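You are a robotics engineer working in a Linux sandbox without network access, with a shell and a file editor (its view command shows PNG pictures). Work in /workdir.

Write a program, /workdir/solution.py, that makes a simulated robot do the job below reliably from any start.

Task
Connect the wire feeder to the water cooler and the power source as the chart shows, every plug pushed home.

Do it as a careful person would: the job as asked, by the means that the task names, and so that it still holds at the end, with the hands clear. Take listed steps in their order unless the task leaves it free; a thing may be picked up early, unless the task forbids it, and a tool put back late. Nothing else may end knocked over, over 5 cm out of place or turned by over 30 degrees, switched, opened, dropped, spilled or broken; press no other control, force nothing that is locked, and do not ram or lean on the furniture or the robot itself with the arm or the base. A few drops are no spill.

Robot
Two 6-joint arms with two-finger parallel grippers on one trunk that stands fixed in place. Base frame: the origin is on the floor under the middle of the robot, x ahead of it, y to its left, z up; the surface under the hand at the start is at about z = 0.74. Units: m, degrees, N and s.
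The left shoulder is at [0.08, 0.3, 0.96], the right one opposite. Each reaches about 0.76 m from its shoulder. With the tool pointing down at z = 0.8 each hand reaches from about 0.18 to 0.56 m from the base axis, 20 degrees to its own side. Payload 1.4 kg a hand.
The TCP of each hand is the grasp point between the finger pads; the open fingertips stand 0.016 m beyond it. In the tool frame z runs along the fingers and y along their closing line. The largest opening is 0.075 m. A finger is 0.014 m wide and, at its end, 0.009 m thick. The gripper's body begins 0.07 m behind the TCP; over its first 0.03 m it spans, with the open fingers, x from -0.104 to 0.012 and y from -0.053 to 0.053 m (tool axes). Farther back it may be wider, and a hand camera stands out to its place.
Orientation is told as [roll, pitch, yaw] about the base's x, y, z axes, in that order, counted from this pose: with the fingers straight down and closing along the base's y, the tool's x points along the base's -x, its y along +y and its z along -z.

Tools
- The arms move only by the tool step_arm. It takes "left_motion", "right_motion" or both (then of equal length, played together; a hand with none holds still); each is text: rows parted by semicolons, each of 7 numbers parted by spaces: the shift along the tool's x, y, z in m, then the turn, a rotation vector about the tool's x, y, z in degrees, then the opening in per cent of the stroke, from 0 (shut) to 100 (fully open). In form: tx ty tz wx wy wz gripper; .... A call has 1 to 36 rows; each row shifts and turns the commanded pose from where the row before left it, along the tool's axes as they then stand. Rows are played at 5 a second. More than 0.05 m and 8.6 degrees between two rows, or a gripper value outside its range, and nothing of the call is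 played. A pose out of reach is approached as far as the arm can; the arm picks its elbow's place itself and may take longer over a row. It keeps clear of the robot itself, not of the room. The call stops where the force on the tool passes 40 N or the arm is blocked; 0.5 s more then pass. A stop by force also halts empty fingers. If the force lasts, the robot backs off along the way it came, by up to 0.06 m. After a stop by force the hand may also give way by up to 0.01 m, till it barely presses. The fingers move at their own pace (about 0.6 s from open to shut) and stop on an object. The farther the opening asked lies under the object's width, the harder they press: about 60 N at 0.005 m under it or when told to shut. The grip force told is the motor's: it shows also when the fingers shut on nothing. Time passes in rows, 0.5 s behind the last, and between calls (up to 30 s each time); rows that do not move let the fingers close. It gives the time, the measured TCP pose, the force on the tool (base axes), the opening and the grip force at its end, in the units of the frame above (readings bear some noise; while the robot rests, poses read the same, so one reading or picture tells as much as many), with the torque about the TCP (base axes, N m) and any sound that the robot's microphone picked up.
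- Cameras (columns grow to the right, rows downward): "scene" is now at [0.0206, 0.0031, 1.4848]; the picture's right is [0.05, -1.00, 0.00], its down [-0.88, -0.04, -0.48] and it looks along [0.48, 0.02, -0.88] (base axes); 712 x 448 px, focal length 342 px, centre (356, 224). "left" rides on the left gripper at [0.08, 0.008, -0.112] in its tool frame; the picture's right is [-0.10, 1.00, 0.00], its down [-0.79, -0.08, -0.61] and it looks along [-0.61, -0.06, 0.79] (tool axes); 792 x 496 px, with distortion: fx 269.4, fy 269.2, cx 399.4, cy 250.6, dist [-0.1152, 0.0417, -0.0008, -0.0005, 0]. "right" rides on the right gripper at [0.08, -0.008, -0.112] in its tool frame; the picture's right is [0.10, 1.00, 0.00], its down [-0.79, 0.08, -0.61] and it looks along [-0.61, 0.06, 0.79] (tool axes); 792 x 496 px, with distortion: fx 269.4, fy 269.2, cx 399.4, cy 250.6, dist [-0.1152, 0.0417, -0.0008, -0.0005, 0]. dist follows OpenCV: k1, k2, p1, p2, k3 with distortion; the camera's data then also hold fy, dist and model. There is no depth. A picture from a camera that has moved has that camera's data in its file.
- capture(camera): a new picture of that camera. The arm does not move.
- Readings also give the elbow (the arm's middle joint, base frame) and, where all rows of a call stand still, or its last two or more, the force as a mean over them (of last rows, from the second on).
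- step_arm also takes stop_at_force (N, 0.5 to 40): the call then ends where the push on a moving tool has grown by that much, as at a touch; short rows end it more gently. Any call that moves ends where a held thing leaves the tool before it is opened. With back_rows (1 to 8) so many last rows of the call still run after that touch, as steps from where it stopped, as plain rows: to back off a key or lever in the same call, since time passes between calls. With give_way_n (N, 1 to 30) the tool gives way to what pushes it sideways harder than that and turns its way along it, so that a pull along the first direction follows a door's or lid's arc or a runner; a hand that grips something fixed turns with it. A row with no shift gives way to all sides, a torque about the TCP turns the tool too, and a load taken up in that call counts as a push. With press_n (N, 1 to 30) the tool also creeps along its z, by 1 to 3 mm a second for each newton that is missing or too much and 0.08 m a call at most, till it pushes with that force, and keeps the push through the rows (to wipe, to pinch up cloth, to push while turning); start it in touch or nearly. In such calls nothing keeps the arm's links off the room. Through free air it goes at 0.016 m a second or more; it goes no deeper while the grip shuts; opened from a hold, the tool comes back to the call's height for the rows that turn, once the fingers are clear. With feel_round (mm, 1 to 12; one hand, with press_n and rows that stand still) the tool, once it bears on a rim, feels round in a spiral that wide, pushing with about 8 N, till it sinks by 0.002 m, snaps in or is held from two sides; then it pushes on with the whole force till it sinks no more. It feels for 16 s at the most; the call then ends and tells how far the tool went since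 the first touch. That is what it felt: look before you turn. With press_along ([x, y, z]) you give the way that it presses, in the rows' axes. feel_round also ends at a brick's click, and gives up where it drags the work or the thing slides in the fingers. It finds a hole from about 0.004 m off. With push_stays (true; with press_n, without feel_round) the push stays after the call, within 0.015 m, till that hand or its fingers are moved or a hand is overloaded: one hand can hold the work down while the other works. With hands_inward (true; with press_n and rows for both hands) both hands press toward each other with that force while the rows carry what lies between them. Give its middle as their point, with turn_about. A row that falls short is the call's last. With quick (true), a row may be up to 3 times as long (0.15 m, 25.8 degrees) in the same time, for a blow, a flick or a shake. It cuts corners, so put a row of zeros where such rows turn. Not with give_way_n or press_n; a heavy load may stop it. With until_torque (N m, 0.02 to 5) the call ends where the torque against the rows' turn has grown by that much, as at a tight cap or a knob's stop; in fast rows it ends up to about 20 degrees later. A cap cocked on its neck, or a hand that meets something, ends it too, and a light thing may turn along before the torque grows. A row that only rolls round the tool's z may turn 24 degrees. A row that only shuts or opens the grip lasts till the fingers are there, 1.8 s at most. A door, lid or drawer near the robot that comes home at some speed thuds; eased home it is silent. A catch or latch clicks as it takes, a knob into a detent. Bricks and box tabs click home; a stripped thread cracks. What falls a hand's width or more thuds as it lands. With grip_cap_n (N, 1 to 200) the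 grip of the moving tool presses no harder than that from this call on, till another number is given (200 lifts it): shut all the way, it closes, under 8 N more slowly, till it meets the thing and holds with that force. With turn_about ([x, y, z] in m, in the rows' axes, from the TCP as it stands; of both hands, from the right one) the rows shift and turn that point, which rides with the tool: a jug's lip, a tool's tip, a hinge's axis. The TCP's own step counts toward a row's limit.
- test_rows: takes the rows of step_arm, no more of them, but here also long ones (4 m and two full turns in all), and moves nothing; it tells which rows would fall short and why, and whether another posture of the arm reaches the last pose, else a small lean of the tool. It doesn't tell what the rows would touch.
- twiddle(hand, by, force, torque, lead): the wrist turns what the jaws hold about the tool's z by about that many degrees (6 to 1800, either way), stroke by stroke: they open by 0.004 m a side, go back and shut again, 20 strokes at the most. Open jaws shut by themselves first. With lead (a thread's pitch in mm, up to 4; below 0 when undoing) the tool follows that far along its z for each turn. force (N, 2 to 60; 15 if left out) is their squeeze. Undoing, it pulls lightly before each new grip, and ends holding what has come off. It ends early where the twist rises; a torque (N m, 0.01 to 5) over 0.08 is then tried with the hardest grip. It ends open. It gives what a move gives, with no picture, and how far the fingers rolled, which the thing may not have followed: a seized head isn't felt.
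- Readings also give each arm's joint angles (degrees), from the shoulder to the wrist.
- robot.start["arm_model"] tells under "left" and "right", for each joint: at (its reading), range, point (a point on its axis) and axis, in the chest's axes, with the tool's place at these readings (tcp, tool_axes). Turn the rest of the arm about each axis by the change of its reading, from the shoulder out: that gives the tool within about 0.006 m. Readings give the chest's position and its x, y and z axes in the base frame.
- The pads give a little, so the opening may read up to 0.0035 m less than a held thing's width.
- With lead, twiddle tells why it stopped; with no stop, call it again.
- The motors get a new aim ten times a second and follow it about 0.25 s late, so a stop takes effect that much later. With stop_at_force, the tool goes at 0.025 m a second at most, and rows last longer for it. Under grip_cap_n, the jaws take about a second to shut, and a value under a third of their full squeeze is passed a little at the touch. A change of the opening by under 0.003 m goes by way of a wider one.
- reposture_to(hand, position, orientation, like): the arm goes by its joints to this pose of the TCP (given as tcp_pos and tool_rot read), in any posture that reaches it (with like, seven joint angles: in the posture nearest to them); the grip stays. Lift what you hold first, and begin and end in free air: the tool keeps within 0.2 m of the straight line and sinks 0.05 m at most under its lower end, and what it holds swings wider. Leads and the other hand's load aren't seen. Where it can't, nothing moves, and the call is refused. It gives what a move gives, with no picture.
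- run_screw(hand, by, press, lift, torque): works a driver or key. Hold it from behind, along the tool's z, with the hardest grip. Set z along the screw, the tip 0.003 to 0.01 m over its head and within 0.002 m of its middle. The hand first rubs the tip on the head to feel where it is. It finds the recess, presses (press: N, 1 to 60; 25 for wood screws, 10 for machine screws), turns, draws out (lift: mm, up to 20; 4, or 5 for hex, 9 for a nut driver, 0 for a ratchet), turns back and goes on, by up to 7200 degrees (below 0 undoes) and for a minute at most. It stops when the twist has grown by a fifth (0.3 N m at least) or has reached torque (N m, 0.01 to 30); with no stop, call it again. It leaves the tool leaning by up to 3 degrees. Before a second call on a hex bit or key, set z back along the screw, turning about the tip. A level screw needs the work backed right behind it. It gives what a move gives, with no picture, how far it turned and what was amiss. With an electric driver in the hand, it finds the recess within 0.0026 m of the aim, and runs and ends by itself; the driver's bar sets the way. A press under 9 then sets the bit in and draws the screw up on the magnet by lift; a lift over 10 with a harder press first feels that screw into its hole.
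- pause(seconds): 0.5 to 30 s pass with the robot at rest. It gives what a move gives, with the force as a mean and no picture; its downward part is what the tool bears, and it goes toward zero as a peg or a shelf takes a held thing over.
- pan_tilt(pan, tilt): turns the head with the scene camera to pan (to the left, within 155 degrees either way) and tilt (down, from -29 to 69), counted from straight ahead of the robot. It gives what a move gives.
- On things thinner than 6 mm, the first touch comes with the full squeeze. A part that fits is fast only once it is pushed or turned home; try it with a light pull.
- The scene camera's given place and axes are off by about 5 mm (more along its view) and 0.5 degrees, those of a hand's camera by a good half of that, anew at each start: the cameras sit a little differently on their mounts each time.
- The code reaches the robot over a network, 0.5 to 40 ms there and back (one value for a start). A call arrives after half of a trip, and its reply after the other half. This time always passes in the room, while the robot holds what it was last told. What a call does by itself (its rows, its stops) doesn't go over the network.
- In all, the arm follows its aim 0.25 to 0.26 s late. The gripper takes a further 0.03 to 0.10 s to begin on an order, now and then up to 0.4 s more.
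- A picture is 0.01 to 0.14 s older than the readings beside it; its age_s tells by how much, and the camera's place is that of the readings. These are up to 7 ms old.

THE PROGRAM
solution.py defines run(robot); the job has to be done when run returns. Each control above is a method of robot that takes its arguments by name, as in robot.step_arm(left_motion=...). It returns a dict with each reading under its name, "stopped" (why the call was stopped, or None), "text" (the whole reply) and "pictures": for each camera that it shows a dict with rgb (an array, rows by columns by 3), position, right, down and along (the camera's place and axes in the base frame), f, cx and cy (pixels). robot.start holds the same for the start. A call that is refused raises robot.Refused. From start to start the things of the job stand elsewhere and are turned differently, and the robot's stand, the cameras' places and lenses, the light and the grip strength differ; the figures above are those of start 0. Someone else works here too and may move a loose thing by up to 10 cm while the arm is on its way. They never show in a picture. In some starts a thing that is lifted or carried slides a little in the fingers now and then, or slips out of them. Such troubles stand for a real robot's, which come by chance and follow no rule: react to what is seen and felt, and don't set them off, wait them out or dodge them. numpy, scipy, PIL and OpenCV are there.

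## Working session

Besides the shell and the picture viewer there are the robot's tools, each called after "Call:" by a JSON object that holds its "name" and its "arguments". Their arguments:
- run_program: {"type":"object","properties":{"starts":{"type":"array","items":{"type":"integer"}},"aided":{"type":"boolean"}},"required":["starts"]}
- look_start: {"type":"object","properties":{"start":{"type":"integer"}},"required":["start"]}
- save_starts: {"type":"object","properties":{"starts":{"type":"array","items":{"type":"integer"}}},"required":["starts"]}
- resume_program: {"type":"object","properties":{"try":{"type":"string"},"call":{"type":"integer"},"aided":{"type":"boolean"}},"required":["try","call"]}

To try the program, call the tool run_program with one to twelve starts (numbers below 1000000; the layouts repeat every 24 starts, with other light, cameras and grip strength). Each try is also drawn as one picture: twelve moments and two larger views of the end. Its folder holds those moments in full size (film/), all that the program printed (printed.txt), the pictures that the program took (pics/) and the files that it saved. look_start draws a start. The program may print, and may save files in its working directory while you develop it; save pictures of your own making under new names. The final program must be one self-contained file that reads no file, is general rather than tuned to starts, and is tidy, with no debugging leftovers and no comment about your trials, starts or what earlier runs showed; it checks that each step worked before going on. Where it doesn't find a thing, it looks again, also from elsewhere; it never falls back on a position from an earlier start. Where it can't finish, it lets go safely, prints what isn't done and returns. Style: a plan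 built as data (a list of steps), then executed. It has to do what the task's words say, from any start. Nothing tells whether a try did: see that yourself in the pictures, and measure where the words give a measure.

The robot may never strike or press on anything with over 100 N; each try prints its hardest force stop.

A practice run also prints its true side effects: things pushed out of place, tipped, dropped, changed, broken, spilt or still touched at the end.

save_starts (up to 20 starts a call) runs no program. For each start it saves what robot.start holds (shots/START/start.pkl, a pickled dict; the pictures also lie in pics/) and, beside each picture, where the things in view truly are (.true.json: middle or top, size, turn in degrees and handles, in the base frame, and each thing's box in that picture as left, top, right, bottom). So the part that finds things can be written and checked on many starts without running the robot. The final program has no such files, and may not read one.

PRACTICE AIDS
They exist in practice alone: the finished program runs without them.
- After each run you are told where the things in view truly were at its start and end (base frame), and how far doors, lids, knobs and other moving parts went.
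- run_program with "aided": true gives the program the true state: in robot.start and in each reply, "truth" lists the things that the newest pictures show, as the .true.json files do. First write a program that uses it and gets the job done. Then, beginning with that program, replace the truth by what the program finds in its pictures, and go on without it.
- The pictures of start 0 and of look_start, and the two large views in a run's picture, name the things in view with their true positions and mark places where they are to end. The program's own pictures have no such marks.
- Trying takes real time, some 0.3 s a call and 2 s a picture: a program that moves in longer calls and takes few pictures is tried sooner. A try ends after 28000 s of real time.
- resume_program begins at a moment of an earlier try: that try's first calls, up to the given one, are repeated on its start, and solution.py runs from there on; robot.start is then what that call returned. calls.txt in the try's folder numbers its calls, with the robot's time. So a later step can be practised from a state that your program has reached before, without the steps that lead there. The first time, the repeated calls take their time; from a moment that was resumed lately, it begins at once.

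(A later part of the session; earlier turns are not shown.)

Call:
{"name": "run_program", "arguments": {"starts": [0,1,2,3,4,5,7,9,19,20], "aided": true}}

```text
start 0: the program did not end by itself; ended at 839 s after 313 calls; force stops 0; side effects: hook green lead b is still touched; hook black lead b is still touched; picture: runs/024_start0/film.png
truly, at the start (base frame, m): blue hose middle [0.382, 0.149, 0.746]; blue plug middle [0.384, 0.397, 0.749], turned 178.0 degrees; blue plug middle [0.381, -0.099, 0.749], turned 176.0 degrees; red hose middle [0.323, 0.195, 0.746]; red plug middle [0.347, 0.441, 0.749], turned 172.0 degrees; red plug middle [0.299, -0.052, 0.749], turned 173.0 degrees; green hose middle [0.328, -0.118, 0.746]; green plug middle [0.336, 0.13, 0.749], turned 177.0 degrees; green plug middle [0.32, -0.367, 0.749], turned 174.0 degrees; grey lead middle [0.246, -0.133, 0.746]; grey plug middle [0.244, 0.118, 0.752], turned -179.0 degrees; grey plug middle [0.252, -0.384, 0.752], turned 1.0 degrees; black lead middle [0.176, 0.014, 0.748]; black plug middle [0.179, 0.275, 0.753], turned -1.0 degrees; black plug middle [0.174, -0.247, 0.753], turned 180.0 degrees; water cooler middle [0.56, 0.3, 0.861], turned -90.0 degrees
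truly, at the end (base frame, m): blue hose middle [0.382, 0.149, 0.746]; blue plug middle [0.384, 0.397, 0.749], turned 170.0 degrees; blue plug middle [0.381, -0.099, 0.749], turned 178.0 degrees; red hose middle [0.323, 0.195, 0.746]; red plug middle [0.346, 0.442, 0.749], turned -5.0 degrees; red plug middle [0.299, -0.052, 0.749], turned 174.0 degrees; green hose middle [0.294, 0.179, 0.771]; green plug middle [0.256, 0.42, 0.749], turned 3.0 degrees; green plug middle [0.383, -0.045, 0.809], turned -143.0 degrees; grey lead middle [0.247, -0.107, 0.746]; grey plug middle [0.268, 0.143, 0.752], turned -7.0 degrees; grey plug middle [0.229, -0.358, 0.752], turned 176.0 degrees; wire feeder middle [0.636, 0.051, 0.861], turned -88.0 degrees; power source middle [0.596, -0.268, 0.871], turned -106.0 degrees; water cooler middle [0.56, 0.3, 0.861], turned -90.0 degrees

start 1: the program ran to its end; ended at 987 s after 535 calls; force stops 0; side effects: none; picture: runs/024_start1/film.png
truly, at the start (base frame, m): blue hose middle [0.431, 0.104, 0.746]; blue plug middle [0.42, 0.352, 0.749], turned -179.0 degrees; blue plug middle [0.441, -0.144, 0.749], turned 178.0 degrees; red hose middle [0.346, 0.027, 0.746]; red plug middle [0.358, 0.274, 0.749], turned 175.0 degrees; red plug middle [0.334, -0.221, 0.749], turned 176.0 degrees; green hose middle [0.359, -0.133, 0.746]; green plug middle [0.366, 0.115, 0.749], turned 8.0 degrees; green plug middle [0.351, -0.382, 0.749], turned 178.0 degrees; grey lead middle [0.301, -0.054, 0.746]; grey plug middle [0.305, 0.197, 0.752], turned 180.0 degrees; grey plug middle [0.301, -0.305, 0.752], turned 0.0 degrees; black lead middle [0.235, 0.0, 0.748]; black plug middle [0.241, 0.26, 0.753], turned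 -2.0 degrees; black plug middle [0.229, -0.261, 0.753], turned 179.0 degrees; water cooler middle [0.61, 0.25, 0.861], turned -90.0 degrees
truly, at the end (base frame, m): blue hose middle [0.359, 0.192, 0.776]; blue plug middle [0.476, 0.29, 0.794], turned -84.0 degrees; blue plug middle [0.491, 0.096, 0.795], turned -99.0 degrees; red hose middle [0.358, 0.117, 0.816]; red plug middle [0.475, 0.21, 0.795], turned 92.0 degrees; red plug middle [0.492, 0.041, 0.855], turned 89.0 degrees; green hose middle [0.361, -0.118, 0.781]; green plug middle [0.493, -0.014, 0.794], turned -88.0 degrees; green plug middle [0.476, -0.23, 0.794], turned -91.0 degrees; grey lead middle [0.36, -0.164, 0.819]; grey plug middle [0.482, -0.067, 0.852], turned -66.0 degrees; grey plug middle [0.47, -0.291, 0.854], turned -103.0 degrees; black lead middle [0.345, -0.233, 0.777]; black plug middle [0.487, -0.124, 0.794], turned -81.0 degrees; black plug middle [0.47, -0.354, 0.794], turned -92.0 degrees; water cooler middle [0.61, 0.25, 0.861], turned -90.0 degrees
seated 10 missing ['grey/f'] setbacks 3 real 1997 cpu 225

start 2: the program ran to its end; ended at 1615 s after 792 calls; force stops 1, the hardest at 40 N; side effects: hook green lead a on the floor; hook green lead b on the floor; hook red lead b is still touched; hook red lead a does not stay where it was left; picture: runs/024_start2/film.png
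truly, at the start (base frame, m): blue hose middle [0.465, 0.042, 0.746]; blue plug middle [0.466, 0.29, 0.749], turned 2.0 degrees; blue plug middle [0.449, -0.205, 0.749], turned 176.0 degrees; red hose middle [0.342, 0.0, 0.746]; red plug middle [0.368, 0.247, 0.749], turned 169.0 degrees; red plug middle [0.316, -0.247, 0.749], turned 172.0 degrees; green hose middle [0.359, -0.273, 0.746]; green plug middle [0.361, -0.025, 0.749], turned 174.0 degrees; green plug middle [0.357, -0.522, 0.749], turned 178.0 degrees; grey lead middle [0.296, -0.244, 0.746]; grey plug middle [0.3, 0.007, 0.752], turned 180.0 degrees; grey plug middle [0.295, -0.495, 0.752], turned 0.0 degrees; black lead middle [0.258, -0.119, 0.748]; black plug middle [0.278, 0.142, 0.753], turned -5.0 degrees; black plug middle [0.238, -0.379, 0.753], turned 176.0 degrees; water cooler middle [0.602, 0.133, 0.861], turned -89.0 degrees
truly, at the end (base frame, m): blue hose middle [0.341, 0.086, 0.776]; blue plug middle [0.467, 0.171, 0.795], turned -86.0 degrees; blue plug middle [0.467, -0.005, 0.794], turned -97.0 degrees; red hose middle [0.211, 0.021, 0.721]; red plug middle [0.096, 0.077, 0.528], turned -28.0 degrees; red plug middle [0.387, -0.097, 0.812], turned -168.0 degrees; grey lead middle [0.337, -0.276, 0.838]; grey plug middle [0.458, -0.169, 0.854], turned -68.0 degrees; grey plug middle [0.462, -0.399, 0.854], turned 103.0 degrees; black lead middle [0.322, -0.333, 0.779]; black plug middle [0.457, -0.224, 0.794], turned -89.0 degrees; black plug middle [0.454, -0.461, 0.794], turned -99.0 degrees; wire feeder middle [0.615, -0.117, 0.861], turned -91.0 degrees; water cooler middle [0.602, 0.133, 0.861], turned -89.0 degrees; power source middle [0.625, -0.42, 0.871], turned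 -97.0 degrees
TIMEOUT
seated 6 missing ['blue/f', 'red/f', 'red/c', 'green/f', 'green/p', 'grey/f', 'black/f', 'black/p'] setbacks 23 real 3039 cpu 414

start 3: the program ran to its end; ended at 1334 s after 509 calls; force stops 1, the hardest at 40 N; side effects: hook blue lead a on the floor; hook blue lead b on the floor; hook red lead a on the floor; hook black lead b on the floor; hook black lead a is still touched; picture: runs/024_start3/film.png
truly, at the start (base frame, m): blue hose middle [0.388, 0.061, 0.748]; blue plug middle [0.316, 0.299, 0.75], turned -160.0 degrees; blue plug middle [0.45, -0.179, 0.749], turned 11.0 degrees; red hose middle [0.325, -0.009, 0.748]; red plug middle [0.422, 0.218, 0.749], turned 154.0 degrees; red plug middle [0.258, -0.248, 0.749], turned -13.0 degrees; green hose middle [0.342, 0.223, 0.752]; green plug middle [0.294, 0.467, 0.749], turned -167.0 degrees; green plug middle [0.398, -0.019, 0.749], turned 15.0 degrees; grey lead middle [0.323, -0.006, 0.746]; grey plug middle [0.297, 0.244, 0.752], turned -173.0 degrees; grey plug middle [0.343, -0.256, 0.752], turned 4.0 degrees; black lead middle [0.235, -0.14, 0.748]; black plug middle [0.232, 0.121, 0.753], turned -179.0 degrees; black plug middle [0.238, -0.401, 0.753], turned 1.0 degrees; water cooler middle [0.61, 0.25, 0.861], turned -90.0 degrees
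truly, at the end (base frame, m): green hose middle [0.369, -0.119, 0.782]; green plug middle [0.455, -0.012, 0.795], turned 94.0 degrees; green plug middle [0.527, -0.214, 0.794], turned 70.0 degrees; grey lead middle [0.351, -0.165, 0.836]; grey plug middle [0.451, -0.068, 0.855], turned -87.0 degrees; grey plug middle [0.503, -0.271, 0.855], turned 65.0 degrees; water cooler middle [0.61, 0.25, 0.861], turned -90.0 degrees
TIMEOUT
seated 4 missing ['blue/f', 'blue/c', 'red/f', 'red/c', 'black/f', 'black/p'] setbacks 35 real 3015 cpu 551

start 4: the program ran to its end; ended at 959 s after 533 calls; force stops 0; side effects: none; picture: runs/024_start4/film.png
truly, at the start (base frame, m): blue hose middle [0.468, 0.068, 0.75]; blue plug middle [0.424, 0.312, 0.749], turned 7.0 degrees; blue plug middle [0.517, -0.175, 0.749], turned -163.0 degrees; red hose middle [0.386, -0.005, 0.746]; red plug middle [0.367, 0.242, 0.749], turned 0.0 degrees; red plug middle [0.439, -0.246, 0.749], turned -161.0 degrees; green hose middle [0.474, -0.195, 0.746]; green plug middle [0.503, 0.052, 0.749], turned 173.0 degrees; green plug middle [0.458, -0.443, 0.749], turned -2.0 degrees; grey lead middle [0.361, -0.237, 0.746]; grey plug middle [0.343, 0.013, 0.752], turned -176.0 degrees; grey plug middle [0.384, -0.488, 0.752], turned 5.0 degrees; black lead middle [0.288, -0.149, 0.748]; black plug middle [0.301, 0.112, 0.753], turned -3.0 degrees; black plug middle [0.275, -0.41, 0.753], turned 177.0 degrees; water cooler middle [0.66, 0.2, 0.861], turned -90.0 degrees
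truly, at the end (base frame, m): blue hose middle [0.401, 0.139, 0.776]; blue plug middle [0.526, 0.24, 0.794], turned 31.0 degrees; blue plug middle [0.523, 0.036, 0.795], turned 95.0 degrees; red hose middle [0.4, 0.07, 0.808]; red plug middle [0.526, 0.16, 0.795], turned -88.0 degrees; red plug middle [0.524, -0.02, 0.855], turned -146.0 degrees; green hose middle [0.404, -0.176, 0.785]; green plug middle [0.525, -0.074, 0.795], turned 88.0 degrees; green plug middle [0.533, -0.29, 0.795], turned 81.0 degrees; grey lead middle [0.393, -0.227, 0.835]; grey plug middle [0.52, -0.129, 0.855], turned -89.0 degrees; grey plug middle [0.516, -0.35, 0.855], turned -101.0 degrees; black lead middle [0.376, -0.283, 0.777]; black plug middle [0.519, -0.184, 0.794], turned -87.0 degrees; black plug middle [0.502, -0.411, 0.794], turned -103.0 degrees
seated 10 missing [] setbacks 2 real 1846 cpu 207

start 5: the program ran to its end; ended at 1555 s after 743 calls; force stops 0; side effects: hook red lead a is still touched; hook red lead b is still touched; picture: runs/024_start5/film.png
truly, at the start (base frame, m): blue hose middle [0.42, 0.037, 0.748]; blue plug middle [0.403, 0.284, 0.749], turned 4.0 degrees; blue plug middle [0.428, -0.211, 0.749], turned -179.0 degrees; red hose middle [0.317, 0.017, 0.746]; red plug middle [0.308, 0.265, 0.749], turned 177.0 degrees; red plug middle [0.325, -0.231, 0.749], turned -180.0 degrees; green hose middle [0.411, -0.127, 0.746]; green plug middle [0.462, 0.116, 0.749], turned 165.0 degrees; green plug middle [0.38, -0.373, 0.749], turned 176.0 degrees; grey lead middle [0.308, -0.217, 0.746]; grey plug middle [0.293, 0.034, 0.752], turned -176.0 degrees; grey plug middle [0.326, -0.467, 0.752], turned 4.0 degrees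; black lead middle [0.248, -0.134, 0.748]; black plug middle [0.248, 0.127, 0.753], turned 0.0 degrees; black plug middle [0.248, -0.395, 0.753], turned -180.0 degrees; water cooler middle [0.607, 0.188, 0.861], turned -91.0 degrees
truly, at the end (base frame, m): blue hose middle [0.348, 0.134, 0.782]; blue plug middle [0.473, 0.229, 0.794], turned -98.0 degrees; blue plug middle [0.476, 0.045, 0.794], turned -80.0 degrees; red hose middle [0.314, 0.188, 0.803]; red plug middle [0.28, 0.42, 0.81], turned -173.0 degrees; red plug middle [0.441, -0.012, 0.817], turned 6.0 degrees; green hose middle [0.388, 0.145, 0.747]; green plug middle [0.362, 0.391, 0.749], turned -163.0 degrees; green plug middle [0.407, -0.103, 0.749], turned 1.0 degrees; grey lead middle [0.354, -0.19, 0.832]; grey plug middle [0.468, -0.118, 0.854], turned -89.0 degrees; grey plug middle [0.479, -0.324, 0.854], turned -112.0 degrees; black lead middle [0.328, -0.259, 0.778]; black plug middle [0.468, -0.174, 0.794], turned -86.0 degrees; black plug middle [0.46, -0.384, 0.794], turned -108.0 degrees; wire feeder middle [0.625, -0.065, 0.861], turned -90.0 degrees
TIMEOUT
seated 6 missing ['blue/f', 'red/f', 'red/c', 'green/f', 'green/p', 'grey/f', 'black/f'] setbacks 28 real 3023 cpu 425

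start 7: the program ran to its end; ended at 1084 s after 602 calls; force stops 0; side effects: none; picture: runs/024_start7/film.png
truly, at the start (base frame, m): blue hose middle [0.455, 0.242, 0.746]; blue plug middle [0.426, 0.488, 0.749], turned 180.0 degrees; blue plug middle [0.484, -0.005, 0.749], turned -175.0 degrees; red hose middle [0.392, 0.086, 0.746]; red plug middle [0.379, 0.333, 0.749], turned 177.0 degrees; red plug middle [0.404, -0.162, 0.749], turned -179.0 degrees; green hose middle [0.454, -0.12, 0.746]; green plug middle [0.425, 0.127, 0.749], turned -179.0 degrees; green plug middle [0.483, -0.367, 0.749], turned -175.0 degrees; grey lead middle [0.339, -0.104, 0.746]; grey plug middle [0.345, 0.147, 0.752], turned 179.0 degrees; grey plug middle [0.337, -0.355, 0.752], turned -1.0 degrees; black lead middle [0.288, -0.027, 0.748]; black plug middle [0.287, 0.235, 0.753], turned 0.0 degrees; black plug middle [0.288, -0.288, 0.753], turned -180.0 degrees; water cooler middle [0.679, 0.292, 0.861], turned -93.0 degrees
truly, at the end (base frame, m): blue hose middle [0.415, 0.252, 0.775]; blue plug middle [0.547, 0.34, 0.794], turned -92.0 degrees; blue plug middle [0.532, 0.148, 0.794], turned -96.0 degrees; red hose middle [0.411, 0.185, 0.807]; red plug middle [0.543, 0.26, 0.795], turned -78.0 degrees; red plug middle [0.53, 0.094, 0.855], turned -95.0 degrees; green hose middle [0.397, -0.069, 0.784]; green plug middle [0.526, 0.038, 0.794], turned 80.0 degrees; green plug middle [0.513, -0.184, 0.795], turned 93.0 degrees; grey lead middle [0.392, -0.127, 0.831]; grey plug middle [0.519, -0.016, 0.854], turned -80.0 degrees; grey plug middle [0.509, -0.246, 0.854], turned -107.0 degrees; black lead middle [0.381, -0.185, 0.777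]; black plug middle [0.515, -0.071, 0.794], turned -79.0 degrees; black plug middle [0.51, -0.308, 0.794], turned -91.0 degrees
seated 10 missing [] setbacks 4 real 2022 cpu 188

start 9: the program ran to its end; ended at 1047 s after 571 calls; force stops 2, the hardest at 43 N; side effects: none; picture: runs/024_start9/film.png
truly, at the start (base frame, m): blue hose middle [0.403, 0.211, 0.746]; blue plug middle [0.375, 0.458, 0.749], turned -175.0 degrees; blue plug middle [0.43, -0.035, 0.749], turned -178.0 degrees; red hose middle [0.327, 0.077, 0.746]; red plug middle [0.302, 0.323, 0.749], turned -180.0 degrees; red plug middle [0.352, -0.17, 0.749], turned -176.0 degrees; green hose middle [0.371, -0.18, 0.746]; green plug middle [0.371, 0.068, 0.749], turned 174.0 degrees; green plug middle [0.37, -0.429, 0.749], turned 178.0 degrees; grey lead middle [0.3, -0.117, 0.746]; grey plug middle [0.298, 0.134, 0.752], turned -179.0 degrees; grey plug middle [0.306, -0.368, 0.752], turned 1.0 degrees; black lead middle [0.247, -0.131, 0.748]; black plug middle [0.246, 0.13, 0.753], turned 0.0 degrees; black plug middle [0.248, -0.392, 0.753], turned -180.0 degrees; water cooler middle [0.61, 0.25, 0.861], turned -90.0 degrees
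truly, at the end (base frame, m): blue hose middle [0.349, 0.194, 0.774]; blue plug middle [0.475, 0.29, 0.794], turned -74.0 degrees; blue plug middle [0.469, 0.096, 0.794], turned 102.0 degrees; red hose middle [0.348, 0.124, 0.806]; red plug middle [0.475, 0.21, 0.795], turned -86.0 degrees; red plug middle [0.472, 0.041, 0.854], turned 102.0 degrees; green hose middle [0.365, -0.116, 0.784]; green plug middle [0.475, -0.013, 0.794], turned -79.0 degrees; green plug middle [0.504, -0.227, 0.795], turned -115.0 degrees; grey lead middle [0.353, -0.168, 0.832]; grey plug middle [0.473, -0.068, 0.855], turned -87.0 degrees; grey plug middle [0.484, -0.285, 0.854], turned -119.0 degrees; black lead middle [0.336, -0.221, 0.776]; black plug middle [0.473, -0.123, 0.794], turned -79.0 degrees; black plug middle [0.468, -0.346, 0.794], turned -105.0 degrees; water cooler middle [0.61, 0.25, 0.861], turned -90.0 degrees
seated 10 missing [] setbacks 0 real 2068 cpu 230

start 19: the program ran to its end; ended at 1012 s after 563 calls; force stops 0; side effects: none; picture: runs/024_start19/film.png
truly, at the start (base frame, m): blue hose middle [0.488, 0.329, 0.746]; blue plug middle [0.538, 0.572, 0.749], turned -12.0 degrees; blue plug middle [0.439, 0.086, 0.749], turned 168.0 degrees; red hose middle [0.342, 0.164, 0.746]; red plug middle [0.329, 0.412, 0.749], turned -180.0 degrees; red plug middle [0.356, -0.083, 0.749], turned -179.0 degrees; green hose middle [0.379, -0.049, 0.746]; green plug middle [0.357, 0.199, 0.749], turned -176.0 degrees; green plug middle [0.4, -0.296, 0.749], turned -179.0 degrees; grey lead middle [0.306, 0.008, 0.746]; grey plug middle [0.284, 0.258, 0.752], turned -174.0 degrees; grey plug middle [0.332, -0.241, 0.752], turned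 6.0 degrees; black lead middle [0.246, 0.097, 0.748]; black plug middle [0.261, 0.358, 0.753], turned -4.0 degrees; black plug middle [0.23, -0.164, 0.753], turned 177.0 degrees; power source middle [0.656, -0.194, 0.871], turned -91.0 degrees
truly, at the end (base frame, m): blue hose middle [0.359, 0.284, 0.775]; blue plug middle [0.467, 0.382, 0.794], turned 78.0 degrees; blue plug middle [0.5, 0.199, 0.794], turned -117.0 degrees; red hose middle [0.359, 0.215, 0.808]; red plug middle [0.467, 0.302, 0.795], turned -89.0 degrees; red plug middle [0.502, 0.144, 0.855], turned -90.0 degrees; green hose middle [0.378, -0.018, 0.784]; green plug middle [0.504, 0.089, 0.794], turned -82.0 degrees; green plug middle [0.5, -0.13, 0.795], turned 152.0 degrees; grey lead middle [0.374, -0.07, 0.832]; grey plug middle [0.499, 0.035, 0.854], turned -14.0 degrees; grey plug middle [0.494, -0.191, 0.855], turned 97.0 degrees; black lead middle [0.362, -0.132, 0.778]; black plug middle [0.499, -0.021, 0.794], turned -73.0 degrees; black plug middle [0.491, -0.253, 0.794], turned -92.0 degrees; water cooler middle [0.602, 0.343, 0.861], turned -90.0 degrees
seated 10 missing [] setbacks 4 real 1938 cpu 195

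start 20: the program ran to its end; ended at 1563 s after 785 calls; force stops 4, the hardest at 53 N; side effects: none; picture: runs/024_start20/film.png
truly, at the start (base frame, m): blue hose middle [0.481, 0.151, 0.746]; blue plug middle [0.501, 0.398, 0.749], turned 175.0 degrees; blue plug middle [0.462, -0.097, 0.749], turned -4.0 degrees; red hose middle [0.35, 0.004, 0.746]; red plug middle [0.346, 0.252, 0.749], turned 178.0 degrees; red plug middle [0.353, -0.244, 0.749], turned 179.0 degrees; green hose middle [0.394, -0.159, 0.746]; green plug middle [0.378, 0.089, 0.749], turned -178.0 degrees; green plug middle [0.411, -0.407, 0.749], turned 180.0 degrees; grey lead middle [0.296, -0.103, 0.746]; grey plug middle [0.279, 0.147, 0.752], turned -176.0 degrees; grey plug middle [0.317, -0.353, 0.752], turned 4.0 degrees; black lead middle [0.234, -0.071, 0.748]; black plug middle [0.232, 0.19, 0.753], turned 0.0 degrees; black plug middle [0.235, -0.332, 0.753], turned -179.0 degrees; water cooler middle [0.607, 0.186, 0.861], turned -88.0 degrees
truly, at the end (base frame, m): blue hose middle [0.349, 0.135, 0.769]; blue plug middle [0.471, 0.222, 0.794], turned -84.0 degrees; blue plug middle [0.475, 0.044, 0.794], turned -96.0 degrees; red hose middle [0.349, 0.066, 0.806]; red plug middle [0.475, 0.143, 0.795], turned 86.0 degrees; red plug middle [0.476, -0.01, 0.855], turned 98.0 degrees; green hose middle [0.359, -0.167, 0.783]; green plug middle [0.475, -0.065, 0.794], turned 81.0 degrees; green plug middle [0.494, -0.273, 0.794], turned 88.0 degrees; grey lead middle [0.28, 0.198, 0.75]; grey plug middle [0.31, 0.447, 0.752], turned -7.0 degrees; grey plug middle [0.237, -0.05, 0.752], turned 172.0 degrees; black lead middle [0.33,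 -0.267, 0.775]; black plug middle [0.469, -0.174, 0.794], turned -83.0 degrees; black plug middle [0.46, -0.392, 0.794], turned -104.0 degrees; power source middle [0.635, -0.365, 0.871], turned -102.0 degrees
seated 8 missing ['grey/f', 'grey/p'] setbacks 6 real 2927 cpu 388
```

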